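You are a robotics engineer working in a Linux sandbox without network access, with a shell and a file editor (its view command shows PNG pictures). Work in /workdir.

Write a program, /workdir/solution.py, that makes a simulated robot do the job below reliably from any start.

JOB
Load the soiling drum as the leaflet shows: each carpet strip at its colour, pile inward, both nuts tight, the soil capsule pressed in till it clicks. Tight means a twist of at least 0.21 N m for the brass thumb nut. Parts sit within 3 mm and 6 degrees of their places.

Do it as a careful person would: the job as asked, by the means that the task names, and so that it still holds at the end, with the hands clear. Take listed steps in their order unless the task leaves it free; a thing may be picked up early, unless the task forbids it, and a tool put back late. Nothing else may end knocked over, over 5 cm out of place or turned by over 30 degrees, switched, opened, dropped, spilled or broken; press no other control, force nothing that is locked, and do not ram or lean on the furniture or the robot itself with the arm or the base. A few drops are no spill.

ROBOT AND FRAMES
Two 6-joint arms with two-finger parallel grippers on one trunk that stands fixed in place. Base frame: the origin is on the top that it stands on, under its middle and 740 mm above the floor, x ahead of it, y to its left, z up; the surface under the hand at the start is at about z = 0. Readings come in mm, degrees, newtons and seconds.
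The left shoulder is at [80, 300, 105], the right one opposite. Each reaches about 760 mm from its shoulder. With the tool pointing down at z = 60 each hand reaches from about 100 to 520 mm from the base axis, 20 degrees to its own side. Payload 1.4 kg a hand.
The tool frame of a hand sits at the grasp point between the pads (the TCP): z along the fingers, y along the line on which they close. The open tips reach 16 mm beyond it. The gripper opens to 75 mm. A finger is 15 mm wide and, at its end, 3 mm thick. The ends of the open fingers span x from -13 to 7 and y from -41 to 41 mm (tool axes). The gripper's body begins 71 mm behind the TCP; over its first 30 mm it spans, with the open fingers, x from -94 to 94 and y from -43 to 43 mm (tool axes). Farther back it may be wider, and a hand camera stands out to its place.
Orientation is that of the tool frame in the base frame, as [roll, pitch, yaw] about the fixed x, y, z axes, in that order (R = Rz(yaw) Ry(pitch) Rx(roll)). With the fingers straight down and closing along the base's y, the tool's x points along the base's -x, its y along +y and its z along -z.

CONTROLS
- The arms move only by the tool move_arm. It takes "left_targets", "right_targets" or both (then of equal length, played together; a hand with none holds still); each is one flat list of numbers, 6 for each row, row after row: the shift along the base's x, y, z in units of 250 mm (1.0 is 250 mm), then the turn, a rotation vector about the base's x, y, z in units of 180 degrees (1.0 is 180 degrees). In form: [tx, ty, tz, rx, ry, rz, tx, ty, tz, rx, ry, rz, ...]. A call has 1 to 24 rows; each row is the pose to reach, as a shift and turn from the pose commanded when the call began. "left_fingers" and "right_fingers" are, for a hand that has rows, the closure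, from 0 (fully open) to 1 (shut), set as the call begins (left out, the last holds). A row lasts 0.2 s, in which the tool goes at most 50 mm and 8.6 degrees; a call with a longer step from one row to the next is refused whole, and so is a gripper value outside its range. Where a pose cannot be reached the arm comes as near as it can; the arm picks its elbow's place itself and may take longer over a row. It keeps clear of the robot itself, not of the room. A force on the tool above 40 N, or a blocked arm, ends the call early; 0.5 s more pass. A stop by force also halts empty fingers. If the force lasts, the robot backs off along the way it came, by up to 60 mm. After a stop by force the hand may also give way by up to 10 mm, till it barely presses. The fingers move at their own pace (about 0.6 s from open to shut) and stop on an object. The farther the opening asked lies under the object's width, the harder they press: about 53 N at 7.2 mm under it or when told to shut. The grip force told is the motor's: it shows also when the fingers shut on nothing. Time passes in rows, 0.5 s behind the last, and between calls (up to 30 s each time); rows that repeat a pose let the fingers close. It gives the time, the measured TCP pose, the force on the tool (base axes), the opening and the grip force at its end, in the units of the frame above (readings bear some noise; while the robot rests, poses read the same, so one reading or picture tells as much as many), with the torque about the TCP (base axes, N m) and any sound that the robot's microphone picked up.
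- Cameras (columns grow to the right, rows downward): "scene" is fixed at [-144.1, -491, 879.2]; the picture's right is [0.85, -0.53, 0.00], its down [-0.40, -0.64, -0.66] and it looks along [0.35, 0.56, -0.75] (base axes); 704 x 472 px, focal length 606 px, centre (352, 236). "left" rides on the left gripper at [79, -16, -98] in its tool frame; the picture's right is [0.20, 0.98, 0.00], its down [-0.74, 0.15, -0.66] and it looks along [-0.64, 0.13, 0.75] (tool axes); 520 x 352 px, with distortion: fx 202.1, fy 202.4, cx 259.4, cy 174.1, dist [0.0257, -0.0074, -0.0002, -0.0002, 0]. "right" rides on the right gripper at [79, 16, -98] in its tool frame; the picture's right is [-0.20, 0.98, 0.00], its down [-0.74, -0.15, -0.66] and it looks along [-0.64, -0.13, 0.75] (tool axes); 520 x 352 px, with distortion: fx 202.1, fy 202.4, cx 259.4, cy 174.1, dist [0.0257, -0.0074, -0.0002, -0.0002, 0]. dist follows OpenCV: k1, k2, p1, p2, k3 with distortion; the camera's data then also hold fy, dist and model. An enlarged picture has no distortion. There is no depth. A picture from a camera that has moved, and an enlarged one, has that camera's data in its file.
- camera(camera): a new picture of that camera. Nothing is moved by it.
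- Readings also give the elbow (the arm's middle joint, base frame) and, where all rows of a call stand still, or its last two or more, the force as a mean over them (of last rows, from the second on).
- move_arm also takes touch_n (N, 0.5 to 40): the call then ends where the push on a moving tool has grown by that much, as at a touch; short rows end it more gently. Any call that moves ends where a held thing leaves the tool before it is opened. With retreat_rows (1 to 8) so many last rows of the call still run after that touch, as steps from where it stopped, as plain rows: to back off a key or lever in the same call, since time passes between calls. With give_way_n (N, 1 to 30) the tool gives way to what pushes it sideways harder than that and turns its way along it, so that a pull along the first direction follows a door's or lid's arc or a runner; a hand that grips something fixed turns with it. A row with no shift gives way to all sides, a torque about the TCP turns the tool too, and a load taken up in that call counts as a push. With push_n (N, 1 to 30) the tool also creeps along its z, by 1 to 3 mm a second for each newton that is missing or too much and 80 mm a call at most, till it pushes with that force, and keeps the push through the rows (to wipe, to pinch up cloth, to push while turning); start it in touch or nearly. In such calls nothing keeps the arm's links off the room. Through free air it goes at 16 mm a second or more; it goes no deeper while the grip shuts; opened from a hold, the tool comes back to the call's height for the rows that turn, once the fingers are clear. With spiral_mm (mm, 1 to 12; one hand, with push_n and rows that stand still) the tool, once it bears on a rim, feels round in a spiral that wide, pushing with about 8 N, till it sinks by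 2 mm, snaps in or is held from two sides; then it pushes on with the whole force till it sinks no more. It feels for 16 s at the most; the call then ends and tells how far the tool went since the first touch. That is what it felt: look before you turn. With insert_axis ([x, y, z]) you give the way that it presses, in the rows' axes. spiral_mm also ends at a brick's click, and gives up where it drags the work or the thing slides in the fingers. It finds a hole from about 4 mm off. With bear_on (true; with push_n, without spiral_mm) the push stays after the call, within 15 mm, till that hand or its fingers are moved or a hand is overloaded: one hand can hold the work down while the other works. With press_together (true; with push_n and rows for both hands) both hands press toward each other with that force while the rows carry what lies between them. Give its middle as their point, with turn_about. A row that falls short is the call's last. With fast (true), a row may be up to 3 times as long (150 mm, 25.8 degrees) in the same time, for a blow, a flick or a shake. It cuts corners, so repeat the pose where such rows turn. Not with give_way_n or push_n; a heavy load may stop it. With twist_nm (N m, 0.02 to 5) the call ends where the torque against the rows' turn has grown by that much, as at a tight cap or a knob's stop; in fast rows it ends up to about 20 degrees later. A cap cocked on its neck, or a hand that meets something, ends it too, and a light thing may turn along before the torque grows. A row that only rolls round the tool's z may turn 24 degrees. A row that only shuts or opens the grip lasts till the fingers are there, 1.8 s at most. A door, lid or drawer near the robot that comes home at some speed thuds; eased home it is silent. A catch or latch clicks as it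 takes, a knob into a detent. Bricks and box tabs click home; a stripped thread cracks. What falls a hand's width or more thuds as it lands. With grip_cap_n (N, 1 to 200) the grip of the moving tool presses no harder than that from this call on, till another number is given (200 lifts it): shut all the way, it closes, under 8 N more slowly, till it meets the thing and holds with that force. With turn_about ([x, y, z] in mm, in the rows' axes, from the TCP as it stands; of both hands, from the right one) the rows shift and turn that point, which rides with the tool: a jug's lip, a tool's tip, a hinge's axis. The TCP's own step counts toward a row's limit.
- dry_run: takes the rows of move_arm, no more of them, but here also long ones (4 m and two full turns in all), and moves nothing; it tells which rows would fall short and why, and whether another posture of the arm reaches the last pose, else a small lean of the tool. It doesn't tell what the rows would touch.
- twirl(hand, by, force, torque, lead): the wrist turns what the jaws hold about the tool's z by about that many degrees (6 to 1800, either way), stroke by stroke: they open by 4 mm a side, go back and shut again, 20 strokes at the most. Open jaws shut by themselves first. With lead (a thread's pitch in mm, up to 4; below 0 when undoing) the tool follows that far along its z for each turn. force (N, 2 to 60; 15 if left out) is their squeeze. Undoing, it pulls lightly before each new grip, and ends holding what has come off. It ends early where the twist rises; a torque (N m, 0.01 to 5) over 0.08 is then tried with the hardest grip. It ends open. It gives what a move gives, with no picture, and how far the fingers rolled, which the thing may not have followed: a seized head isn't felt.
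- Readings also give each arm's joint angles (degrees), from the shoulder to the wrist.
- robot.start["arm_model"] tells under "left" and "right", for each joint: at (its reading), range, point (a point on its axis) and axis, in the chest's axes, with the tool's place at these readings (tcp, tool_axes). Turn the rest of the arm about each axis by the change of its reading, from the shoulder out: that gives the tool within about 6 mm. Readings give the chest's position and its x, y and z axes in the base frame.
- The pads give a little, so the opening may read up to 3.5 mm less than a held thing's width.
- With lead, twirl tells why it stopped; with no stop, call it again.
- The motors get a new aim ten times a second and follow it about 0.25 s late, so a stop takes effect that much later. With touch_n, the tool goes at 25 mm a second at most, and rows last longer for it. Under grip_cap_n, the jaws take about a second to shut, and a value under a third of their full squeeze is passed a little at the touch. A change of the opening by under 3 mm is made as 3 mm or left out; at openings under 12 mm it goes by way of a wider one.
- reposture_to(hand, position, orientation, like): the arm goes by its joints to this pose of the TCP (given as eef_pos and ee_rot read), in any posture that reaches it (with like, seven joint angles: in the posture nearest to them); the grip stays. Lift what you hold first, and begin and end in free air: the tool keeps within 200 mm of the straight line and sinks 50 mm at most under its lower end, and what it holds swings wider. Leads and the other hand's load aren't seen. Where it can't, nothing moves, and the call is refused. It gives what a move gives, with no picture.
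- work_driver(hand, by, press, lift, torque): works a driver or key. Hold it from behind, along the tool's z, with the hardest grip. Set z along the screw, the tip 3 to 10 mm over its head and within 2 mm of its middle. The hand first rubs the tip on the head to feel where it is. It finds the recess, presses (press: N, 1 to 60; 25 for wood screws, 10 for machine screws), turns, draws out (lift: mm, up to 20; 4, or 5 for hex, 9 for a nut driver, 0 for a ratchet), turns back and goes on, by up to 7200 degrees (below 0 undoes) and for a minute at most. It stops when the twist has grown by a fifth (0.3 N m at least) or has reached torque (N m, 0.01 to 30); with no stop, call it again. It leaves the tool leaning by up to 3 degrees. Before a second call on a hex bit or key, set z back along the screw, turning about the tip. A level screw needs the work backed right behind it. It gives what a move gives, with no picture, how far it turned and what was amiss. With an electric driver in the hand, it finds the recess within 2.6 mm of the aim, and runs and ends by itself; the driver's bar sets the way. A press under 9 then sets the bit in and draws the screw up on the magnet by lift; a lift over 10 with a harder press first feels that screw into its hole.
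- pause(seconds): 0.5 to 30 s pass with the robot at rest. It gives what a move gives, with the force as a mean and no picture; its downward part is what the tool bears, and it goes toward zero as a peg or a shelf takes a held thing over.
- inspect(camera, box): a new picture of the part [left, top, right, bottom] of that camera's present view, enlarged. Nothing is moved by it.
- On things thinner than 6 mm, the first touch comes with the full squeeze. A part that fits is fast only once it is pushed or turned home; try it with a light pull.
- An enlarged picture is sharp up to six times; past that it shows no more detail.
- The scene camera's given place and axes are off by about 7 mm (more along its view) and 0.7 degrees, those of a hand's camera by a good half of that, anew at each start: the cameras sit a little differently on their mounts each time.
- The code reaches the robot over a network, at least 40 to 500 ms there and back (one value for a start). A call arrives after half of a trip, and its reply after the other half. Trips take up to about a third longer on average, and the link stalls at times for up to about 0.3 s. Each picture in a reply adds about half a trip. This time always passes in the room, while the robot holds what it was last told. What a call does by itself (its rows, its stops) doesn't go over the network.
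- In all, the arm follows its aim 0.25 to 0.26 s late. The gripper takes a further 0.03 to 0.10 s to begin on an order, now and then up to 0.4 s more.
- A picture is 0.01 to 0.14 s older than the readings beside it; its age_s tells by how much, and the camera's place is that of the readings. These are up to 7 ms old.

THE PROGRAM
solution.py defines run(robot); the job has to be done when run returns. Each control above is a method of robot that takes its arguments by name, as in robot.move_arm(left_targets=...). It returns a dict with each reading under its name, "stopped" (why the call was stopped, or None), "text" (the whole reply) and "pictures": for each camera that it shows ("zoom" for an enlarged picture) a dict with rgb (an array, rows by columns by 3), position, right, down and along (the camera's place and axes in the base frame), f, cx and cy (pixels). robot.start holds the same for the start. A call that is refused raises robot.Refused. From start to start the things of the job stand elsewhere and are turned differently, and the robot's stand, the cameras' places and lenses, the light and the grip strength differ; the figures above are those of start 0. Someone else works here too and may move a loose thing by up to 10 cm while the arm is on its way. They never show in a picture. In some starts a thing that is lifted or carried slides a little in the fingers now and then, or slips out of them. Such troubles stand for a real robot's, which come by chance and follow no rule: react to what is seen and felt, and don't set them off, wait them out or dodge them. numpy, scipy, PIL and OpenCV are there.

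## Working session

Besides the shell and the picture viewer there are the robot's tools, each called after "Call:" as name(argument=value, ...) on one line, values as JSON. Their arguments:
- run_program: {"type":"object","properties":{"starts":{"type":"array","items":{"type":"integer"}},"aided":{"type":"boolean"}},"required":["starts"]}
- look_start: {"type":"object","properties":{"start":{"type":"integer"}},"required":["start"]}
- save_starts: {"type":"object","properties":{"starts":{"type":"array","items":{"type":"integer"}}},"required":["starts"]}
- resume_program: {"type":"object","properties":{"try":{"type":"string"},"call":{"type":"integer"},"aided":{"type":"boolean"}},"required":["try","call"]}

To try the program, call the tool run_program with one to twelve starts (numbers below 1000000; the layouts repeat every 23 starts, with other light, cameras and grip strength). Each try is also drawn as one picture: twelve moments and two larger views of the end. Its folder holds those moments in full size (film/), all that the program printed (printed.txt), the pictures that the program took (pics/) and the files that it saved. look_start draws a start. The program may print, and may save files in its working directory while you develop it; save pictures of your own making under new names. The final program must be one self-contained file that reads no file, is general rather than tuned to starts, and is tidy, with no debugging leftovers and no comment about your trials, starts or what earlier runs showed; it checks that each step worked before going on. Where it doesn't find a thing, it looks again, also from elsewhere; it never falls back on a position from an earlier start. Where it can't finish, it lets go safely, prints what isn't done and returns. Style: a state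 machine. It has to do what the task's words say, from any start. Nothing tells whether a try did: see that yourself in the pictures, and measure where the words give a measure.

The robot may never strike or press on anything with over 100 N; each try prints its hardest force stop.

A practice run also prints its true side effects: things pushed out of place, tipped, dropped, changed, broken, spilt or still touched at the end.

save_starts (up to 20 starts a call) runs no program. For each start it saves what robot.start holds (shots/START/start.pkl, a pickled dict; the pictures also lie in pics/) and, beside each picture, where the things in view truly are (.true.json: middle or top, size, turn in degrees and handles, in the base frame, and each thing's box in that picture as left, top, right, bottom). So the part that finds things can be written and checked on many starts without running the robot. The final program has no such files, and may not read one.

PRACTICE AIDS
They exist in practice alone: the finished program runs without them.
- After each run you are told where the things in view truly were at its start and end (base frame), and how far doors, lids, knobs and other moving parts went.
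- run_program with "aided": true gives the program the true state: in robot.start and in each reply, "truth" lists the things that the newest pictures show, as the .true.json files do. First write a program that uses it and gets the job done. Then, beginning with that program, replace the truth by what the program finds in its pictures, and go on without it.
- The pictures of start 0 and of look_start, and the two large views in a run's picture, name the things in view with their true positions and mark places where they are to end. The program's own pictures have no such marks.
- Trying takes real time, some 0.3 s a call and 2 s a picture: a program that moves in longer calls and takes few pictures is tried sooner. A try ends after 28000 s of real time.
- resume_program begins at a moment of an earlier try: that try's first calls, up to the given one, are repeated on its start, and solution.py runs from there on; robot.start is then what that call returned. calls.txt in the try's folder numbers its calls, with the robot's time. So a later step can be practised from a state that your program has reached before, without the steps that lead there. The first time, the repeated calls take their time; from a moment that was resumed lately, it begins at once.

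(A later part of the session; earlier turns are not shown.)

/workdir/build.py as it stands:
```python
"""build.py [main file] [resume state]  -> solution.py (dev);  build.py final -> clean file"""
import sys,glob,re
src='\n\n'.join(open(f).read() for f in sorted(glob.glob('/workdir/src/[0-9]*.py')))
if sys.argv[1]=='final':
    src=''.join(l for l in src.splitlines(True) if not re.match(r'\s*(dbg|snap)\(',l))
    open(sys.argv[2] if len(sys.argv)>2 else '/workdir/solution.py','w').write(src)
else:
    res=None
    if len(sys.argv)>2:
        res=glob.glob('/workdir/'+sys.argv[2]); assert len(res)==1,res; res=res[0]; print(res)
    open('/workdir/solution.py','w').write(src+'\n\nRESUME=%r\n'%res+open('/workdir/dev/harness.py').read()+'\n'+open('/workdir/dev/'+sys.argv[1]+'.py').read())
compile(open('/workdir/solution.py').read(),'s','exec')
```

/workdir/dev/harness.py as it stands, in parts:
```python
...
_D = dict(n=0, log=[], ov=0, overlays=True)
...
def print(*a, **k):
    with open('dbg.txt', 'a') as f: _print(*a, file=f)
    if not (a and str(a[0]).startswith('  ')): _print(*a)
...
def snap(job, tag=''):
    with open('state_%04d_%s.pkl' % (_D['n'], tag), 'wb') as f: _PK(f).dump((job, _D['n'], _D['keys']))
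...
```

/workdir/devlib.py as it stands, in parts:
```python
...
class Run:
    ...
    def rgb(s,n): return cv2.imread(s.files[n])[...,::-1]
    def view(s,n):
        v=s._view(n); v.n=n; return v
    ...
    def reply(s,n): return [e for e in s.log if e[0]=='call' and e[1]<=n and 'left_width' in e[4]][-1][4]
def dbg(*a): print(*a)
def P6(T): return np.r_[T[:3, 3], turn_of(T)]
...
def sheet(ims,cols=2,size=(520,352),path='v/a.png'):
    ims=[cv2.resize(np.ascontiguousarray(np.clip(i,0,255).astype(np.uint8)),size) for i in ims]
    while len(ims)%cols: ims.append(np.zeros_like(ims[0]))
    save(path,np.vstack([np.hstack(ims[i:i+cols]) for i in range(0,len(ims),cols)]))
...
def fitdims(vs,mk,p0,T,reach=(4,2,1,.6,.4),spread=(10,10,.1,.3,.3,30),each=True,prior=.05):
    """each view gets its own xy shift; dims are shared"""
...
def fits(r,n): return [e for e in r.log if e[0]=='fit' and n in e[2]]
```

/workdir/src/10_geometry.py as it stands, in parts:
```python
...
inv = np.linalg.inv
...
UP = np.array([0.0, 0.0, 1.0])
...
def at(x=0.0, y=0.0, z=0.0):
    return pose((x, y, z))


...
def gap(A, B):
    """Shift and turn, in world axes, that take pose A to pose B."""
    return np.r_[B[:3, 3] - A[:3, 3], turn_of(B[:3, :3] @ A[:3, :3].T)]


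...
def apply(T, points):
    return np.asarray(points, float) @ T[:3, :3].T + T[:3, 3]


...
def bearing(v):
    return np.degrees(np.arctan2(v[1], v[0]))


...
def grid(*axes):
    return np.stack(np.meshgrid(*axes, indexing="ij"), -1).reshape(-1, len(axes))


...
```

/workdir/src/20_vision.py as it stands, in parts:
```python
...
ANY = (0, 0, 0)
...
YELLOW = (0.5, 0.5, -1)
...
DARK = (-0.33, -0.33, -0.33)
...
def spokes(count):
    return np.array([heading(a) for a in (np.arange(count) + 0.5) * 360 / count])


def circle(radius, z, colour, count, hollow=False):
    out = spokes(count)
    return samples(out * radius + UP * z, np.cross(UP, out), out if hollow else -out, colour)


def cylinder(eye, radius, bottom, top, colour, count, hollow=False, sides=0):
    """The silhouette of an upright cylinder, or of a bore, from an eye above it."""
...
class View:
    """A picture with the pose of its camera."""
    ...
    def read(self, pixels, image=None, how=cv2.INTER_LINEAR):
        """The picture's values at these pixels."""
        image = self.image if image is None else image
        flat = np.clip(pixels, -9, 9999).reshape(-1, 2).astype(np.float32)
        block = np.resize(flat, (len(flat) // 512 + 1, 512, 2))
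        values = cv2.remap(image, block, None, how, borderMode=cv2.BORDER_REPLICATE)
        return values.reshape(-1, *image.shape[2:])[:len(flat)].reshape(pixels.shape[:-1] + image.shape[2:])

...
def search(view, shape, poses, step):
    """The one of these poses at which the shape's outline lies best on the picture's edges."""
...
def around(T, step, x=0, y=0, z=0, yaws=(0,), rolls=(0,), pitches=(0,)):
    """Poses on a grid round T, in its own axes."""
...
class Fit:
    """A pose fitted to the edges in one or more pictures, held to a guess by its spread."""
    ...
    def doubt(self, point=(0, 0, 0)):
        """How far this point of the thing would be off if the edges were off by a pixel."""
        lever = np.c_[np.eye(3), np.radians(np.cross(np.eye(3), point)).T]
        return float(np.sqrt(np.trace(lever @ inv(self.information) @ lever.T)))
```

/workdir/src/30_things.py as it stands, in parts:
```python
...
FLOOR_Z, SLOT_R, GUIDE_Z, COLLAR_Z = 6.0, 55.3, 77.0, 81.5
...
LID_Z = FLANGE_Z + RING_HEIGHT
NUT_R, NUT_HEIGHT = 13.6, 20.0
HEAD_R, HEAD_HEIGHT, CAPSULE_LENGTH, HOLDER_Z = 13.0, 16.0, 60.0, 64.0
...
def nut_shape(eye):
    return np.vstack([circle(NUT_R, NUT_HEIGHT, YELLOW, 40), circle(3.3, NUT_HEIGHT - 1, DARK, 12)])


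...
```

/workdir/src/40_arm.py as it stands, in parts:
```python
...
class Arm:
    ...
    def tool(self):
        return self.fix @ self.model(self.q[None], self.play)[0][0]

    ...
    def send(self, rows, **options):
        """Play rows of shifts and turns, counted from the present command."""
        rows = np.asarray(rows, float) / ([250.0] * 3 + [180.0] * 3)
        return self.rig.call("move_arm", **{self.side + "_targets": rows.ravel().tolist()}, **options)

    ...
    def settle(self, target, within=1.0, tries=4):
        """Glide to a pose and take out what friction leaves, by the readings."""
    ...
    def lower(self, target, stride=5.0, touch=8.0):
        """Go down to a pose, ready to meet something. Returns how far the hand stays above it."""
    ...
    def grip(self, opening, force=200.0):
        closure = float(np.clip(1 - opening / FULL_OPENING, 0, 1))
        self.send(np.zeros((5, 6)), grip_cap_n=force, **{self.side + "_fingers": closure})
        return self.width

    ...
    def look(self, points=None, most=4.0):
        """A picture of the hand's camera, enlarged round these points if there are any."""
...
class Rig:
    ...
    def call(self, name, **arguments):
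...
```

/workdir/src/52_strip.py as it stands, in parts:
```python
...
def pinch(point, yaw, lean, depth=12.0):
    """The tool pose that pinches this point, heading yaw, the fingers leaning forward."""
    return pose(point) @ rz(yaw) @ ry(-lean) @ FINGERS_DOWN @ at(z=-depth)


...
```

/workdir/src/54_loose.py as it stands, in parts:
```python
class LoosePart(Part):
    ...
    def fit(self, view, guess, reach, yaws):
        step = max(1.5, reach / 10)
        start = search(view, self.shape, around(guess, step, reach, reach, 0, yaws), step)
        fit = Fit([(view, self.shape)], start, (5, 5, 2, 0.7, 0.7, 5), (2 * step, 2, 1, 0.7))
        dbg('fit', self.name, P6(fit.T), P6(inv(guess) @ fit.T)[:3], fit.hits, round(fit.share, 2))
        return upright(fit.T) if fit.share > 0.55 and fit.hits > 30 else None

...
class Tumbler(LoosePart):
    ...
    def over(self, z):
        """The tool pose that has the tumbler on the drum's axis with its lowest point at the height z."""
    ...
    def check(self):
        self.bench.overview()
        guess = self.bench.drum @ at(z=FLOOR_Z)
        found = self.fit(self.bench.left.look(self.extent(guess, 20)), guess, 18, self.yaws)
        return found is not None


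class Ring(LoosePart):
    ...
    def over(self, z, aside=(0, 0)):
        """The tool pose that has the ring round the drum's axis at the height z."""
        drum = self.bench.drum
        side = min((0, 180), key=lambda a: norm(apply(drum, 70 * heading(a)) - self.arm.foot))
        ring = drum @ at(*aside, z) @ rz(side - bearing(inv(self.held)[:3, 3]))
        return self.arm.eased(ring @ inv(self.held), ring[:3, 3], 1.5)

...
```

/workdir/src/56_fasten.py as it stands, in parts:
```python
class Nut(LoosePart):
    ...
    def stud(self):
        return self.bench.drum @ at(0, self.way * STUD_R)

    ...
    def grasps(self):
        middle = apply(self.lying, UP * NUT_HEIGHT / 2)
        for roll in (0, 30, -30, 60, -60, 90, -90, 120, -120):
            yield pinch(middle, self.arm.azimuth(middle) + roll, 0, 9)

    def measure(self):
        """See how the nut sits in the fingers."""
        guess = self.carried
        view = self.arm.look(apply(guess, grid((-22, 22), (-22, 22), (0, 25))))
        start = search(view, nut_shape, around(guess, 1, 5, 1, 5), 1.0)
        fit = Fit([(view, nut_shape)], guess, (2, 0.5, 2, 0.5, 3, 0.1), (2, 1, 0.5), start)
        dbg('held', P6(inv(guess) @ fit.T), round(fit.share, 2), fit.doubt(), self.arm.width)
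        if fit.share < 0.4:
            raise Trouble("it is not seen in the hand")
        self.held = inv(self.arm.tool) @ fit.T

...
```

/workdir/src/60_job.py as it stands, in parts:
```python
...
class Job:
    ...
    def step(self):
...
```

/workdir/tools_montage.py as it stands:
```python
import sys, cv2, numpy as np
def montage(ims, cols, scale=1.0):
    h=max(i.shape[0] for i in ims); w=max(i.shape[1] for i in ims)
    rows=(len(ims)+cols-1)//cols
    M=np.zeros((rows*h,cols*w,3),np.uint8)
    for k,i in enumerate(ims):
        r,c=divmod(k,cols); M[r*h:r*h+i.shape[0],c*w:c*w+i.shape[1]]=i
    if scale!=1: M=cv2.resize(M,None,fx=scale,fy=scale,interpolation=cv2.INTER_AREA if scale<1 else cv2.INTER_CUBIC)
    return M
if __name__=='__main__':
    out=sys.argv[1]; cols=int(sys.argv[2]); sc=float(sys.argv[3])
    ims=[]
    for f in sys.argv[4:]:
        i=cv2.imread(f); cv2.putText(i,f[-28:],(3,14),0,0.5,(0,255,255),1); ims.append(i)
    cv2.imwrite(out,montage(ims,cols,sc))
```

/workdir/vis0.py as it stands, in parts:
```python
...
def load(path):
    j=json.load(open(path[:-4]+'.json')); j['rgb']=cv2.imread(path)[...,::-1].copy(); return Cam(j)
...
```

View /workdir/v/a.png

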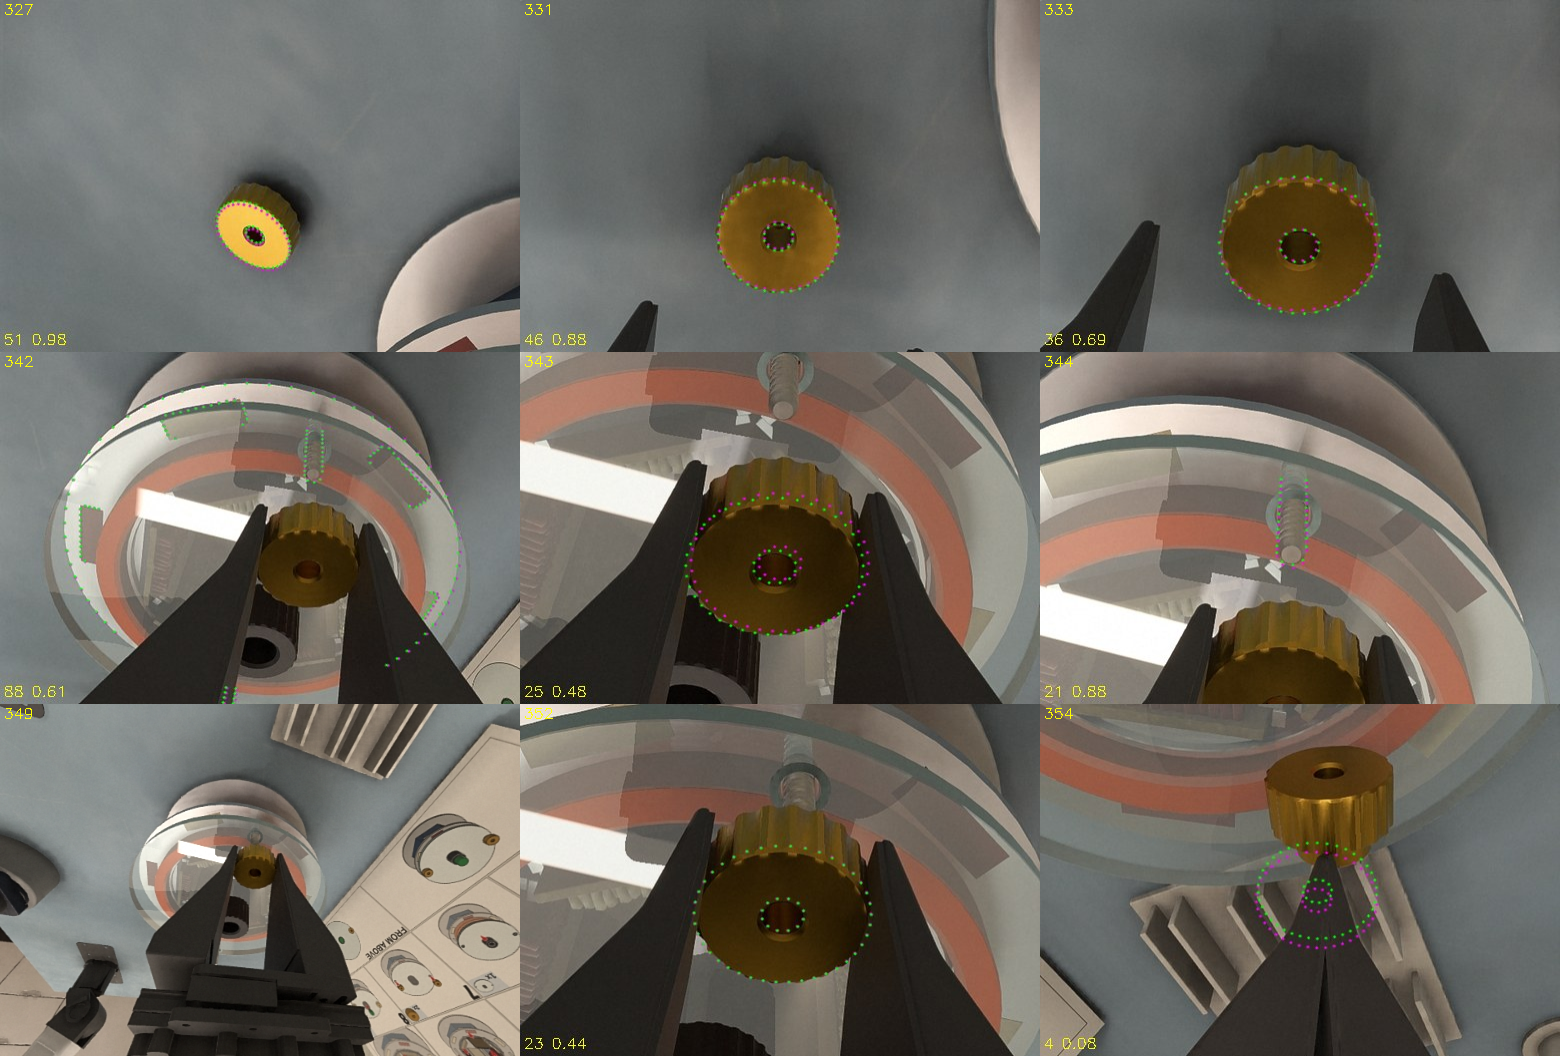

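```bash
cd /workdir && cat > t6.py <<'E'
from devlib import *
r=Run('017_start2')
def mk(p):
    def shape(e):
        near=spokes(60)@e>p[0]
        return np.vstack([circle(p[0],20,YELLOW,60)[~near],circle(p[1],20,ANY,60)[near],circle(p[2],p[3],YELLOW,60)[spokes(60)@e>20],circle(p[4],20,ANY,24)])
    return shape
vs=[r.view(n) for n in (327,331,333)]
ims=fitdims(vs,mk,[13.6,13.6,13.6,0,4.1],at(151.8,40.5,1),reach=(1.5,1,.6,.4),spread=(5,5,.1,.3,.3,.1))
L=pickle.load(open('runs/006_start1/log.pkl','rb'))
ims.append(View(L[20][4]).image)
def crop(im,c,h=110): return im[max(c[1]-h,0):c[1]+h,c[0]-h*3//2:c[0]+h*3//2]
sheet([crop(ims[1],(258,225)),crop(ims[2],(260,230)),crop(ims[3],(276,190),150),crop(r.rgb(343),(256,200),120)],2,(780,520))
E
rm -f v/a.png; python3 t6.py
```

```text
[13.71 13.53 14.14  7.58  4.17] [np.float64(0.96), np.float64(0.87), np.float64(0.75)]
    [151.81  39.67   1.    -0.08   0.02  -0.  ]
    [151.67  40.84   1.05   0.27   0.27  -0.  ]
    [151.9   41.6    0.95   0.61   0.39   0.  ]
```

View /workdir/v/a.png

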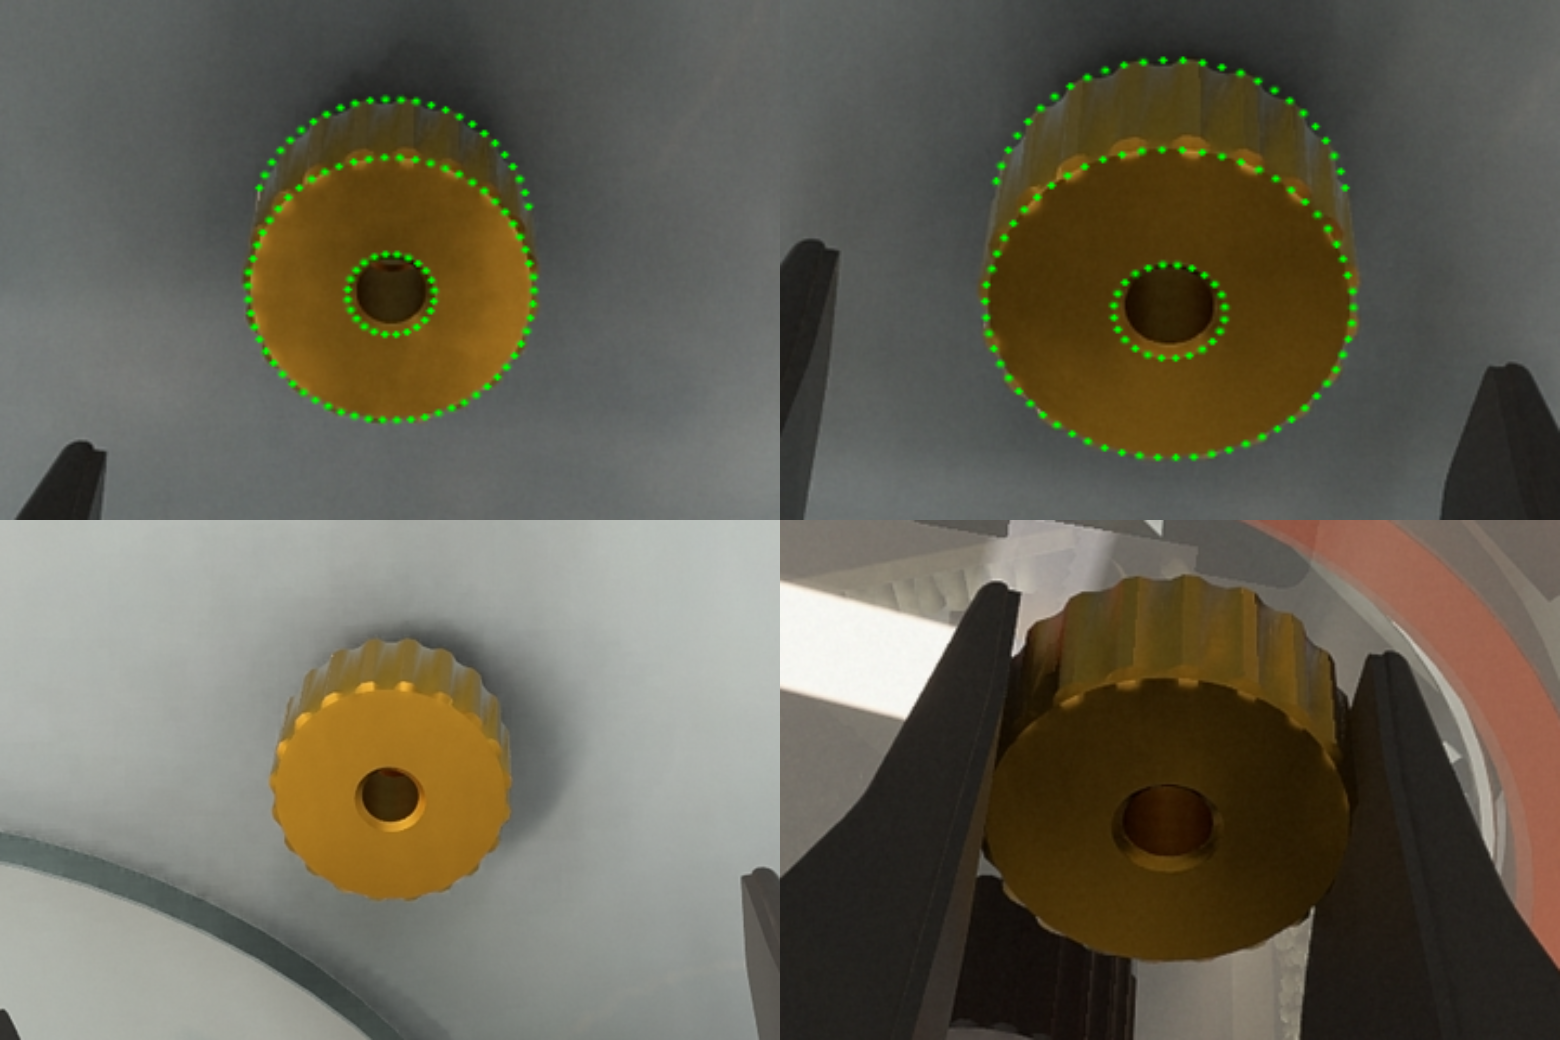

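```bash
cd /workdir && python3 - <<'E'
p='src/30_things.py'; s=open(p).read()
s=s.replace("NUT_R, NUT_HEIGHT = 13.6, 20.0","NUT_R, KNURL_Z, NUT_HEIGHT = 13.7, 7.8, 20.0")
s=s.replace("    return np.vstack([circle(NUT_R, NUT_HEIGHT, YELLOW, 40), circle(3.3, NUT_HEIGHT - 1, DARK, 12)])",
"""    bore = circle(3.3, NUT_HEIGHT - 0.9, ANY, 16)
    return np.vstack([cylinder(eye, NUT_R, KNURL_Z, NUT_HEIGHT - 0.2, YELLOW, 60), bore, circle(4.2, NUT_HEIGHT, ANY, 16)])""")
open(p,'w').write(s)
p='src/54_loose.py'; s=open(p).read()
s=s.replace("""        start = search(view, self.shape, around(guess, step, reach, reach, 0, yaws), step)
        fit = Fit([(view, self.shape)], start, (5, 5, 2, 0.7, 0.7, 5), (2 * step, 2, 1, 0.7))""","""        guess = at(z=self.level - guess[2, 3]) @ guess
        start = search(view, self.shape, around(guess, step, reach, reach, 0, yaws), step)
        fit = Fit([(view, self.shape)], start, (5, 5, 0.7, 0.5, 0.5, 5), (1.5 * step, 1.5, 1, 0.7))""")
s=s.replace("""        guess = self.bench.drum @ at(z=FLOOR_Z)
""","""        self.level = FLOOR_Z
        guess = self.bench.drum @ at(z=FLOOR_Z)
""")
open(p,'w').write(s)
p='src/56_fasten.py'; s=open(p).read()
s=s.replace("UP * NUT_HEIGHT / 2)\n","UP * (KNURL_Z + NUT_HEIGHT) / 2)\n").replace("roll, 0, 9)","roll, 0, 8)")
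s=s.replace("(2, 0.5, 2, 0.5, 3, 0.1), (2, 1, 0.5), start)","(1.5, 1.5, 1, 1.5, 1.5, 0.1), (1.5, 1, 0.5), start, 5)").replace("around(guess, 1, 5, 1, 5)","around(guess, 1, 4, 4, 1)")
open(p,'w').write(s)
E
cat > t6.py <<'E'
from devlib import *
r=Run('017_start2')
for n in (327,331,333):
    for sz in (.7,10):
        f=Fit([(r.view(n),nut_shape)],at(151.8,40.5,0),(5,5,sz,.5,.5,5),(2,1.5,1,.7)); print(n,P6(f.T),f.share)
for n in (343,352):
    G=fits(r,n)[0][3]; v=r.view(n)
    s=search(v,nut_shape,around(G,1,6,6,6),1.)
    f=Fit([(v,nut_shape)],G,(5,5,10,1.5,1.5,5),(1.5,1,.5),s,5); print(n,P6(inv(G)@f.T),f.share,f.doubt())
E
python3 t6.py
cat > dev/m5.py <<'E'
JOB=[]
def nutlook(n):
    arm=n.arm
    view=arm.look(apply(n.stud, grid((-25, 25), (-25, 25), (100, 150))))
    g=n.stud@at(z=112)
    st=search(view,nut_shape,around(g,1,1,1,14),1.0)
    f=Fit([(view,nut_shape)],g,(.5,.5,10,2,2,.1),(2,1,.5),st); dbg('nut',P6(inv(n.stud)@f.T),f.share)
def main(job):
    b=job.bench; JOB.append(job)
    job.parts=[Nut(b,1),Nut(b,-1)]; job.state='find'
    while job.state not in("end","check"):
        job.step()
    n=job.part; arm=n.arm
    if job.state=="end": return
    dbg(arm.q, arm.chain.limits[5])
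    for k in range(2):
        arm.send([[0,0,0,*(arm.reading[:3,2]*a)] for a in (15,30,45,60,60)])
        dbg(P6(inv(n.stud)@n.carried),arm.force,b.reply['left_torque'],arm.q[5])
    nutlook(n)
    arm.send([[0,0,z,0,0,0] for z in (4,8,12,12)])
    dbg('pull',P6(inv(n.stud)@n.carried),arm.force)
    nutlook(n)
E
python3 build.py m5 'runs/016_start2/state_0323_stop*'
```

```text
327 [151.98  38.93   0.25  -0.1   -0.03  -1.72] 0.6956521739130435
327 [151.07  42.93   4.84   0.03  -0.02   0.01] 0.9456521739130435
331 [151.76  40.3    0.35  -0.05   0.01   2.16] 0.6956521739130435
331 [151.75  42.46   4.04   0.15   0.2   -0.01] 0.8260869565217391
333 [151.91  41.23   0.66   0.09   0.23  -3.87] 0.6195652173913043
333 [151.99  43.46   3.78   0.38  -0.01  -0.03] 0.7934782608695652
343 [-1.01 -1.62 -0.48  0.29  0.7  -3.89] 0.7391304347826086 1.7039410825547434
352 [ 0.22 -3.55 -3.53 -0.26 -0.3   2.33] 0.6956521739130435 0.9573787618869847
/workdir/runs/016_start2/state_0323_stop.pkl
```

Call:
resume_program(try="016_start2", call=323)

```text
start 2: the program ran to its end; ended at 573 s after 31 calls; force stops 0; side effects: so nut0 is still touched; picture: runs/018_start2/film.png
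truly, at the start (base frame, mm): cream carpet strip middle [312.0, 285.0, 48.0], turned -90.0 degrees; red carpet strip middle [312.0, 375.0, 48.0], turned -90.0 degrees; cream carpet strip middle [358.0, 285.0, 48.0], turned -90.0 degrees; red carpet strip middle [358.0, 375.0, 48.0], turned -90.0 degrees; cream carpet strip middle [404.0, 285.0, 48.0], turned -90.0 degrees; red carpet strip middle [404.0, 375.0, 48.0], turned -90.0 degrees; studded tumbler middle [121.0, -130.0, 19.0], turned -123.0 degrees; orange seal ring middle [265.0, 565.0, 8.0], turned -104.0 degrees; clear drum lid middle [367.0, -151.0, 17.0], turned -89.0 degrees; brass thumb nut middle [157.0, 48.0, 10.0], turned -60.0 degrees; brass thumb nut middle [207.0, -136.0, 10.0], turned -109.0 degrees; soil capsule middle [240.0, 440.0, 34.0], turned -90.0 degrees; notebook middle [575.0, -370.0, 7.0], turned -86.0 degrees; soiling drum middle [295.0, 110.0, 61.0], turned -90.0 degrees; leaflet middle [585.0, 111.0, 133.0], turned -90.0 degrees
truly, at the end (base frame, mm): cream carpet strip middle [269.0, 66.0, 49.0], turned 150.0 degrees; red carpet strip middle [244.0, 111.0, 49.0], turned 90.0 degrees; cream carpet strip middle [270.0, 154.0, 49.0], turned 30.0 degrees; red carpet strip middle [321.0, 66.0, 49.0], turned -150.0 degrees; cream carpet strip middle [346.0, 110.0, 49.0], turned -90.0 degrees; red carpet strip middle [320.0, 154.0, 49.0], turned -30.0 degrees; studded tumbler middle [296.0, 113.0, 25.0], turned -135.0 degrees; orange seal ring middle [296.0, 110.0, 86.0], turned 170.0 degrees; clear drum lid middle [296.0, 109.0, 111.0], turned -90.0 degrees; brass thumb nut middle [294.0, 198.0, 133.0], turned -108.0 degrees; brass thumb nut middle [207.0, -136.0, 10.0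], turned -109.0 degrees; soil capsule middle [240.0, 440.0, 34.0], turned -90.0 degrees; soiling drum middle [295.0, 110.0, 61.0], turned -90.0 degrees; leaflet middle [585.0, 111.0, 133.0], turned -90.0 degrees; notebook middle [575.0, -370.0, 7.0], turned -86.0 degrees
real 84 s cpu 1 s calls 354 robot 572 s
```

```bash
cd /workdir && cat runs/018_start2/dbg.txt | cut -c1-150
```

```text
  [323 0s] == find thumb nut 1
  [327 539s] fit thumb nut 1 [152.03  39.23   0.27  -0.08  -0.03  -2.03] [-0.68  3.16  0.27] 67 0.73
  [327 539s] == pick thumb nut 1
  [331 546s] fit thumb nut 1 [152.8   40.88   0.27  -0.11   0.04  -1.02] [0.71 1.68 0.27] 63 0.68
  [333 548s] fit thumb nut 1 [151.7   40.47   0.59  -0.13   0.15  -4.05] [-1.09 -0.42  0.59] 52 0.57
  [336 553s] take thumb nut 1 26.9 [-0.24  0.66 -0.54  0.28  0.1  -0.16]
  [337 555s] == place thumb nut 1
  [340 559s] drum left [-0.38  0.42  0.45  0.03  0.03 -0.12] 92 0.64 0.24
  [341 559s] held [-0.26 -0.15  1.37  0.39  0.66  0.  ] 0.68 0.43366002422886474 26.9
  [342 559s] stud [ 0.67 -0.2   0.01  0.    0.    0.  ] 0.7916666666666666
  [346 565s] aim [  0.07  -0.54 125.68  -0.02   0.01  14.38]
  [348 567s] lag 1.373280806491806 [ 0.5 -1.1  0.4] [ -0.5    0.14 113.37  -0.02   0.01  14.35]
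  [349 567s] held [-0.14  0.54  0.56  0.26  0.37 -0.  ] 0.68 0.4331862476571413 26.9
  [349 567s] now [ -0.77   0.63 113.93   0.19   0.41  14.35]
  [349 567s] [ 31.54   0.91 101.36  76.35  88.77 -54.44] [-118.  118.]
  [350 570s] [  0.77   1.82 112.6    0.47   0.1  -45.56] [ 0.  -0.5 -0.6] [-0.03, -0.04, 0.0] -113.70571042351948
   [351] left hand out of reach, approached as far as the arm can: row 1 (row 1: joint 6 at its end (1 is at the shoulder); short by 1.0 mm and 11.0 d
  [351 570s] [  0.5    1.15 112.52   0.62   0.08 -49.53] [-0.7 -0.6 -1. ] [-0.06, -0.02, 0.03] -117.7254514338246
  [352 570s] nut [  0.14   0.21 111.55  -0.63  -0.45   0.  ] 0.5760869565217391
  [353 572s] pull [ -0.3    2.11 123.4    0.75   0.26 -49.6 ] [-0.2 -0.6 -1.4]
  [354 572s] nut [ -0.08   0.8  122.9   -2.23  -1.35   0.  ] 0.532608695652174
real 84 s cpu 1 s calls 354 robot 572 s
```

```bash
cd /workdir && sed -i 's/NUT_R, KNURL_Z, NUT_HEIGHT = 13.7, 7.8, 20.0/NUT_R, KNURL_Z, NUT_HEIGHT = 14.0, 7.6, 20.0/' src/30_things.py && ls runs/018_start2/state* && python3 - <<'E'
s=open('dev/m5.py').read()
s=s[:s.index('def main')]+'''def main(job):
    b=job.bench; n=job.part; arm=n.arm
    lag=arm.lower(n.over(98),3); dbg('lag',lag,P6(inv(n.stud)@n.carried),arm.force)
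    nutlook(n)
    for by in (360,720,1800):
        b.call('twirl',hand='left',by=by,lead=1.0,torque=0.25)
        dbg(P6(inv(n.stud)@n.carried),arm.width,arm.force,arm.q[5])
        nutlook(n)
'''
s=s.replace("g=n.stud@at(z=112)","g=n.stud@at(z=108)")
open('dev/m6.py','w').write(s)
E
python3 build.py m6 'runs/018_start2/state_*seated*'
```

```text
runs/018_start2/state_0323_find.pkl
runs/018_start2/state_0327_pick.pkl
runs/018_start2/state_0337_place.pkl
runs/018_start2/state_0349_seated.pkl
/workdir/runs/018_start2/state_0349_seated.pkl
```

Call:
resume_program(try="018_start2", call=349)

```text
start 2: the program ran to its end; ended at 794 s after 9 calls; force stops 0; side effects: none; picture: runs/019_start2/film.png
truly, at the start (base frame, mm): cream carpet strip middle [312.0, 285.0, 48.0], turned -90.0 degrees; red carpet strip middle [312.0, 375.0, 48.0], turned -90.0 degrees; cream carpet strip middle [358.0, 285.0, 48.0], turned -90.0 degrees; red carpet strip middle [358.0, 375.0, 48.0], turned -90.0 degrees; cream carpet strip middle [404.0, 285.0, 48.0], turned -90.0 degrees; red carpet strip middle [404.0, 375.0, 48.0], turned -90.0 degrees; studded tumbler middle [121.0, -130.0, 19.0], turned -123.0 degrees; orange seal ring middle [265.0, 565.0, 8.0], turned -104.0 degrees; clear drum lid middle [367.0, -151.0, 17.0], turned -89.0 degrees; brass thumb nut middle [157.0, 48.0, 10.0], turned -60.0 degrees; brass thumb nut middle [207.0, -136.0, 10.0], turned -109.0 degrees; soil capsule middle [240.0, 440.0, 34.0], turned -90.0 degrees; notebook middle [575.0, -370.0, 7.0], turned -86.0 degrees; soiling drum middle [295.0, 110.0, 61.0], turned -90.0 degrees; leaflet middle [585.0, 111.0, 133.0], turned -90.0 degrees
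truly, at the end (base frame, mm): cream carpet strip middle [269.0, 66.0, 49.0], turned 150.0 degrees; red carpet strip middle [244.0, 110.0, 49.0], turned 90.0 degrees; cream carpet strip middle [270.0, 154.0, 49.0], turned 30.0 degrees; red carpet strip middle [321.0, 66.0, 49.0], turned -150.0 degrees; cream carpet strip middle [346.0, 110.0, 49.0], turned -90.0 degrees; red carpet strip middle [320.0, 154.0, 49.0], turned -30.0 degrees; studded tumbler middle [296.0, 113.0, 25.0], turned -135.0 degrees; orange seal ring middle [296.0, 110.0, 86.0], turned 170.0 degrees; clear drum lid middle [296.0, 109.0, 111.0], turned -90.0 degrees; brass thumb nut middle [295.0, 197.0, 116.0], turned -49.0 degrees; brass thumb nut middle [207.0, -136.0, 10.0], turned -109.0 degrees; soil capsule middle [240.0, 440.0, 34.0], turned -90.0 degrees; soiling drum middle [295.0, 110.0, 61.0], turned -90.0 degrees; leaflet middle [585.0, 111.0, 133.0], turned -90.0 degrees; notebook middle [575.0, -370.0, 7.0], turned -86.0 degrees
real 349 s cpu 1 s calls 358 robot 794 s
```

```bash
cd /workdir && cat runs/019_start2/dbg.txt | cut -c1-350
```

```text
   [350] stopped: stopped in row 6 (left hand): the force on the tool changed by as much as was asked; the commanded pose now lies on the row's line, as far along as the tool got
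   [350] stopped in row 6 (left hand): the force on the tool changed by as much as was asked; the commanded pose now lies on the row's line, as far along as the tool got
   [351] stopped: stopped in row 3 (left hand): the force on the tool changed by as much as was asked; the commanded pose now lies on the row's line, as far along as the tool got
   [351] stopped in row 3 (left hand): the force on the tool changed by as much as was asked; the commanded pose now lies on the row's line, as far along as the tool got
  [351 571s] lag 10.569633705255256 [ -0.63   0.88 108.57  -0.03   0.05  13.74] [1.8 0.1 0.9]
  [352 571s] nut [ -0.25   0.13 107.     1.39   0.31  -0.  ] 0.717391304347826
   [353] {'fingers rolled': 341.0, 'strokes': 4}
  [353 646s] [  0.98   1.34 106.01   0.42  -0.65 -23.45] 74.9 [-0.6  0.   0. ] -90.4116658377249
  [354 646s] nut [  0.15  -0.08 105.24   0.97  -0.35   0.  ] 0.75
   [355] stopped: the twist at the wrist rose to the torque asked for
   [355] {'fingers rolled': 222.0, 'strokes': 4}
  [355 726s] [  3.79   1.63  97.4   -2.92  -0.54 134.99] 74.9 [ 0.3 -0.8  0.7] 50.47220123289975
  [356 726s] nut [ -0.01  -0.51 104.59  -0.55   0.15  -0.  ] 0.782608695652174
   [357] {'fingers rolled': 177.0, 'strokes': 4}
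  [357 794s] [  0.61   1.32  97.57   2.76  -1.31 -46.78] 74.9 [ 0.8 -0.2  0.8] -112.97630306560386
  [358 794s] nut [  0.08   0.34 104.32   1.41  -0.8    0.  ] 0.782608695652174
real 349 s cpu 1 s calls 358 robot 794 s
```

```bash
cd /workdir && grep -h "] check" runs/009_start{2,5}/dbg.txt | cut -c1-100 | head -8; python3 - <<'E'
s=open('dev/m6.py').read()
s=s[:s.index('def main')]+'''def tr(): return [(t['centre'],t['yaw'],{k:v for k,v in t.items() if k not in('name','centre','yaw','size','box','foot_top_z')}) for t in _D.get('truth',[]) if 'nut' in t['name'] and t['centre'][2]>50]
def roll(arm,a,dz=0,**k):
    n=int(abs(a)/22)+1
    return arm.send([[0,0,dz*i/n,*(arm.reading[:3,2]*a*i/n)] for i in [*range(1,n+1),n]],**k)
def main(job):
    b=job.bench; n=job.part; arm=n.arm
    lag=arm.lower(n.over(102),3); dbg('lag',lag,P6(inv(n.stud)@n.carried),arm.force)
    nutlook(n); dbg(tr())
    for stroke in range(7):
        while arm.q[5]>-105:
            q=arm.q[5]
            rep=roll(arm,min(arm.q[5]+112,112 if stroke<2 else 56),twist_nm=0.3)
            dbg('q',np.round([q,arm.q[5]]),P6(inv(n.stud)@n.carried)[:5],arm.force,rep['left_torque'],arm.width)
            if rep['stopped']: break
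        arm.grip(38); nutlook(n); dbg(tr())
        if rep['stopped']: break
        roll(arm,arm.q[5]-112)
        T=pinch(apply(n.stud,UP*119.5),bearing(-arm.tool[:3,0]),0,8)
        arm.settle(T,0.8,2); dbg(gap(T,arm.tool))
        arm.grip(0)
    snap(job,'tight')
'''
open('dev/m6.py','w').write(s)
E
python3 build.py m6 'runs/018_start2/state_*seated*'
```

```text
  [57 97s] check [ 0.81 -0.5  -0.49  0.16 -0.   -0.02] 1.0 cream
  [83 147s] check [ 0.32 -0.08 -0.3   0.03 -0.    0.07] 0.9444444444444444 cream
  [109 194s] check [-1.35 -0.03 -0.89 -0.01 -0.   -0.22] 0.6111111111111112 cream
  [135 242s] check [ 0.33 -0.52 -0.49  0.14 -0.   -0.15] 0.9444444444444444 red
  [162 289s] check [-1.24  0.38  0.83 -0.12 -0.   -0.33] 0.6666666666666666 red
  [186 337s] check [ 0.48  0.11 -0.64 -0.01 -0.   -0.06] 0.7777777777777778 red
  [59 93s] check [ 0.75 -0.44 -0.78  0.14 -0.    0.15] 0.8888888888888888 cream
  [87 141s] check [ 0.19 -0.43 -0.81  0.11 -0.    0.07] 0.7777777777777778 cream
/workdir/runs/018_start2/state_0349_seated.pkl
```

Call:
resume_program(try="018_start2", call=349, aided=true)

```text
start 2: the program ran to its end; ended at 675 s after 67 calls; force stops 0; side effects: so nut0 is still touched; picture: runs/020_start2/film.png
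truly, at the start (base frame, mm): cream carpet strip middle [312.0, 285.0, 48.0], turned -90.0 degrees; red carpet strip middle [312.0, 375.0, 48.0], turned -90.0 degrees; cream carpet strip middle [358.0, 285.0, 48.0], turned -90.0 degrees; red carpet strip middle [358.0, 375.0, 48.0], turned -90.0 degrees; cream carpet strip middle [404.0, 285.0, 48.0], turned -90.0 degrees; red carpet strip middle [404.0, 375.0, 48.0], turned -90.0 degrees; studded tumbler middle [121.0, -130.0, 19.0], turned -123.0 degrees; orange seal ring middle [265.0, 565.0, 8.0], turned -104.0 degrees; clear drum lid middle [367.0, -151.0, 17.0], turned -89.0 degrees; brass thumb nut middle [157.0, 48.0, 10.0], turned -60.0 degrees; brass thumb nut middle [207.0, -136.0, 10.0], turned -109.0 degrees; soil capsule middle [240.0, 440.0, 34.0], turned -90.0 degrees; notebook middle [575.0, -370.0, 7.0], turned -86.0 degrees; soiling drum middle [295.0, 110.0, 61.0], turned -90.0 degrees; leaflet middle [585.0, 111.0, 133.0], turned -90.0 degrees
truly, at the end (base frame, mm): cream carpet strip middle [269.0, 66.0, 49.0], turned 150.0 degrees; red carpet strip middle [244.0, 111.0, 49.0], turned 90.0 degrees; cream carpet strip middle [270.0, 154.0, 49.0], turned 30.0 degrees; red carpet strip middle [321.0, 66.0, 49.0], turned -150.0 degrees; cream carpet strip middle [346.0, 110.0, 49.0], turned -90.0 degrees; red carpet strip middle [320.0, 154.0, 49.0], turned -30.0 degrees; studded tumbler middle [296.0, 113.0, 25.0], turned -135.0 degrees; orange seal ring middle [296.0, 110.0, 86.0], turned 170.0 degrees; clear drum lid middle [296.0, 109.0, 111.0], turned -90.0 degrees; brass thumb nut middle [295.0, 197.0, 114.0], turned -5.0 degrees; brass thumb nut middle [207.0, -136.0, 10.0],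 turned -109.0 degrees; soil capsule middle [240.0, 440.0, 34.0], turned -90.0 degrees; soiling drum middle [295.0, 110.0, 61.0], turned -90.0 degrees; leaflet middle [585.0, 111.0, 133.0], turned -90.0 degrees; notebook middle [575.0, -370.0, 7.0], turned -86.0 degrees
real 240 s cpu 1 s calls 416 robot 675 s
```

```bash
cd /workdir && cat runs/020_start2/dbg.txt | grep -v '] stopped in' | cut -c1-170
```

```text
   [350] stopped: stopped in row 5 (left hand): the force on the tool changed by as much as was asked; the commanded pose now lies on the row's line, as far along as the 
   [351] stopped: stopped in row 4 (left hand): the force on the tool changed by as much as was asked; the commanded pose now lies on the row's line, as far along as the 
  [351 571s] lag 6.292719604329818 [ -0.43   0.93 108.29   0.08   0.13  13.92] [ 0.3 -0.4  0.1]
  [352 571s] nut [  0.08  -0.2  106.25   1.52   0.31   0.  ] 0.5978260869565217
  [352 571s] [([295.0, 197.0, 118.0], -44.0, {'tilt': 0})]
  [353 573s] q [ -55. -111.] [  1.28   1.68 107.75   0.78  -0.27] [ 0.6 -1.2  1.6] [0.01, 0.07, 0.04] 26.9
  [355 575s] nut [  0.04   0.3  105.27   0.99  -0.84  -0.  ] 0.7065217391304348
  [355 575s] [([295.0, 197.0, 118.0], -101.0, {'tilt': 0})]
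  [358 581s] [-0.62  1.02  0.43  0.12 -0.12  0.19]
  [360 585s] q [92. -8.] [ -0.4   -0.88 108.24  -0.56   1.07] [0.7 1.6 0.4] [-0.23, 0.05, 0.04] 26.9
  [361 587s] q [  -8. -104.] [ -0.55   0.89 107.87   0.01   0.43] [ 0.4 -1.7  0.5] [0.07, -0.06, 0.03] 26.9
  [362 588s] q [-104. -112.] [ -0.7    0.7  107.8    0.37   0.06] [ 2.1 -1.7  0.8] [0.17, 0.25, 0.04] 26.9
  [364 590s] nut [ -0.08   0.1  105.31   0.49  -0.89  -0.  ] 0.7391304347826086
  [364 590s] [([295.0, 197.0, 117.0], 34.0, {'tilt': 0})]
  [367 596s] [-0.39  0.09  0.4  -0.03  0.11  0.06]
  [369 599s] q [93. 41.] [ -0.59  -0.78 108.17  -1.03   1.02] [-0.1  1.2 -0.7] [-0.03, 0.1, 0.02] 26.9
  [370 601s] q [41. -8.] [ -1.34  -0.43 108.24  -0.34   1.03] [0.4 1.  0.3] [-0.14, 0.04, 0.02] 26.9
  [371 602s] q [ -8. -57.] [ -1.27   0.35 108.12   0.04   1.  ] [ 1.1 -0.5  0. ] [-0.02, 0.07, 0.01] 26.9
  [372 604s] q [ -57. -112.] [  0.06   1.22 107.32   0.49   0.08] [ 2.6 -3.7  0.8] [0.45, 0.49, 0.04] 26.9
  [374 606s] nut [ -0.07  -0.04 104.2    0.51  -0.79  -0.  ] 0.6521739130434783
  [374 606s] [([295.0, 197.0, 117.0], 170.0, {'tilt': 0})]
  [377 612s] [-0.12  1.06  0.3  -0.02 -0.29  0.28]
  [379 615s] q [93. 41.] [  0.6   -0.55 107.67  -1.26   0.73] [1.6 1.1 0.8] [-0.06, 0.18, 0.03] 26.9
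  [380 617s] q [41. -8.] [ -0.    -0.69 107.82  -0.59   0.83] [0.  1.2 0.1] [-0.27, -0.02, 0.07] 26.9
  [381 618s] q [ -8. -57.] [ -0.87  -1.01 107.56  -0.27   0.73] [ 0.8 -0.6  1.6] [-0.07, 0.17, 0.05] 26.9
  [382 620s] q [ -57. -111.] [ -0.42   1.05 107.1    0.61  -0.35] [ 2.2 -2.9  0.4] [0.45, 0.48, 0.05] 26.9
  [384 622s] nut [ -0.04   0.28 103.55   0.51  -1.31  -0.  ] 0.7391304347826086
  [384 622s] [([295.0, 197.0, 116.0], -54.0, {'tilt': 0})]
  [386 626s] [-0.52  0.35  0.11 -0.13  0.14 -0.  ]
  [388 630s] q [92. 41.] [ -0.1   -0.37 107.96  -1.15   1.27] [ 1.  -1.9  0.3] [0.45, 0.29, 0.01] 26.9
  [389 631s] q [41. -8.] [ -0.77  -0.24 108.12  -0.8    1.08] [-0.5  0.6 -0.8] [-0.03, 0.01, 0.03] 26.9
  [390 633s] q [ -8. -58.] [ -0.35   0.38 108.05  -0.56   0.88] [ 4.1 -3.7  2.3] [0.17, 0.54, 0.06] 26.9
  [391 634s] q [ -58. -111.] [ -0.01   1.27 107.25   0.27  -0.48] [ 3.  -3.1  1.8] [0.56, 0.58, 0.02] 26.9
  [393 637s] nut [ -0.08   0.14 102.81   0.37  -0.7   -0.  ] 0.6630434782608695
  [393 637s] [([295.0, 197.0, 115.0], 82.0, {'tilt': 0})]
  [396 643s] [-0.08  0.59  0.19 -0.05 -0.01  0.05]
  [398 646s] q [93. 42.] [  0.2   -0.57 107.86  -0.9    1.02] [0.8 0.1 0.4] [0.04, 0.25, 0.02] 26.9
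  [399 648s] q [42. -7.] [ -0.76  -0.81 108.23  -0.41   1.12] [-2.5  2.1  0.1] [-0.02, -0.07, 0.01] 26.9
  [400 649s] q [ -7. -56.] [ -0.81  -0.32 107.94   0.13   0.86] [ 1.3 -0.6  0.3] [-0.05, 0.04, 0.04] 26.9
  [401 651s] q [ -56. -111.] [ -0.44   0.7  107.37   0.6    0.21] [ 1.5 -1.8  1. ] [0.31, 0.36, 0.06] 26.9
  [403 653s] nut [ -0.01   0.01 102.2    0.62  -1.67  -0.  ] 0.75
  [403 653s] [([295.0, 197.0, 115.0], -142.0, {'tilt': 0})]
  [405 657s] [ 0.1   0.21  0.11 -0.17 -0.04 -0.01]
  [407 661s] q [92. 41.] [ -0.07  -0.3  107.98  -0.99   1.46] [ 0.5 -0.9  0.1] [0.3, 0.09, 0.05] 26.9
  [408 662s] q [41. -8.] [ -0.64  -0.38 108.14  -0.6    1.39] [ 0.7 -0.9  0.1] [0.09, 0.02, 0.04] 26.9
  [409 664s] q [ -8. -57.] [ -0.83   0.17 107.87  -0.54   1.17] [ 3.1 -0.9  0.4] [0.09, 0.3, 0.0] 26.9
  [410 665s] q [ -57. -111.] [ -0.14   0.91 107.19   0.08  -0.02] [ 3.6 -1.6  0.8] [0.47, 0.57, 0.06] 26.9
  [412 667s] nut [ -0.05  -0.01 102.07   0.86  -1.1   -0.  ] 0.6956521739130435
  [412 667s] [([295.0, 197.0, 114.0], -5.0, {'tilt': 0})]
  [415 673s] [-0.21  0.9  -0.31 -0.25  0.06  0.08]
real 240 s cpu 1 s calls 416 robot 675 s
```

```bash
cd /workdir && sed -i 's/NUT_R, KNURL_Z, NUT_HEIGHT = 14.0, 7.6, 20.0/NUT_R, KNURL_Z, NUT_HEIGHT = 13.7, 7.8, 20.0/' src/30_things.py && sed -i 's/(5, 5, 0.7, 0.5, 0.5, 5), (1.5/(5, 5, 1.2, 0.5, 0.5, 5), (1.5/' src/54_loose.py && python3 - <<'E'
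s=open('dev/m6.py').read()
s=s[:s.index('def main')]+'''def main(job):
    b=job.bench; n=job.part; arm=n.arm
    arm.grip(0,15)
    for stroke in range(7):
        q=arm.q[5]
        rep=roll(arm,arm.q[5]+114,twist_nm=0.1)
        dbg('q',np.round([q,arm.q[5]]),P6(inv(n.stud)@n.carried)[:5],arm.force,rep['left_torque'],arm.width,rep['left_gripper_force'])
        arm.grip(36); nutlook(n); dbg(tr())
        stopped=rep['stopped']
        roll(arm,arm.q[5]-114)
        T=pinch(apply(n.stud,UP*118),bearing(-arm.tool[:3,0]),0,8)
        arm.settle(T,1.2,1); dbg(gap(T,arm.tool))
        if stopped: break
        arm.grip(0,15)
    snap(job,'tight')
    arm.grip(0)
    for k in range(12):
        rep=roll(arm,10)
        rep=b.call('pause',seconds=0.5)
        dbg(round(arm.q[5],1),rep['left_torque'],rep.get('sound'))
        if abs(rep['left_torque'][2])>0.33: break
    arm.grip(36); nutlook(n); dbg(tr())
'''
open('dev/m6.py','w').write(s)
E
python3 build.py m6 'runs/020_start2/state_*tight*'
```

```text
/workdir/runs/020_start2/state_0416_tight.pkl
```

Call:
resume_program(try="020_start2", call=416, aided=true)

```text
start 2: the program ran to its end; ended at 736 s after 32 calls; force stops 0; side effects: none; picture: runs/021_start2/film.png
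truly, at the start (base frame, mm): cream carpet strip middle [312.0, 285.0, 48.0], turned -90.0 degrees; red carpet strip middle [312.0, 375.0, 48.0], turned -90.0 degrees; cream carpet strip middle [358.0, 285.0, 48.0], turned -90.0 degrees; red carpet strip middle [358.0, 375.0, 48.0], turned -90.0 degrees; cream carpet strip middle [404.0, 285.0, 48.0], turned -90.0 degrees; red carpet strip middle [404.0, 375.0, 48.0], turned -90.0 degrees; studded tumbler middle [121.0, -130.0, 19.0], turned -123.0 degrees; orange seal ring middle [265.0, 565.0, 8.0], turned -104.0 degrees; clear drum lid middle [367.0, -151.0, 17.0], turned -89.0 degrees; brass thumb nut middle [157.0, 48.0, 10.0], turned -60.0 degrees; brass thumb nut middle [207.0, -136.0, 10.0], turned -109.0 degrees; soil capsule middle [240.0, 440.0, 34.0], turned -90.0 degrees; notebook middle [575.0, -370.0, 7.0], turned -86.0 degrees; soiling drum middle [295.0, 110.0, 61.0], turned -90.0 degrees; leaflet middle [585.0, 111.0, 133.0], turned -90.0 degrees
truly, at the end (base frame, mm): cream carpet strip middle [269.0, 66.0, 49.0], turned 150.0 degrees; red carpet strip middle [244.0, 111.0, 49.0], turned 90.0 degrees; cream carpet strip middle [270.0, 155.0, 49.0], turned 30.0 degrees; red carpet strip middle [321.0, 66.0, 49.0], turned -150.0 degrees; cream carpet strip middle [346.0, 110.0, 49.0], turned -90.0 degrees; red carpet strip middle [320.0, 154.0, 49.0], turned -30.0 degrees; studded tumbler middle [296.0, 113.0, 25.0], turned -135.0 degrees; orange seal ring middle [296.0, 110.0, 86.0], turned 170.0 degrees; clear drum lid middle [296.0, 109.0, 111.0], turned -90.0 degrees; brass thumb nut middle [295.0, 197.0, 112.0], turned -96.0 degrees; brass thumb nut middle [207.0, -136.0, 10.0],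 turned -109.0 degrees; soil capsule middle [240.0, 440.0, 34.0], turned -90.0 degrees; soiling drum middle [295.0, 110.0, 61.0], turned -90.0 degrees; leaflet middle [585.0, 111.0, 133.0], turned -90.0 degrees; notebook middle [575.0, -370.0, 7.0], turned -86.0 degrees
real 138 s cpu 1 s calls 448 robot 735 s
```

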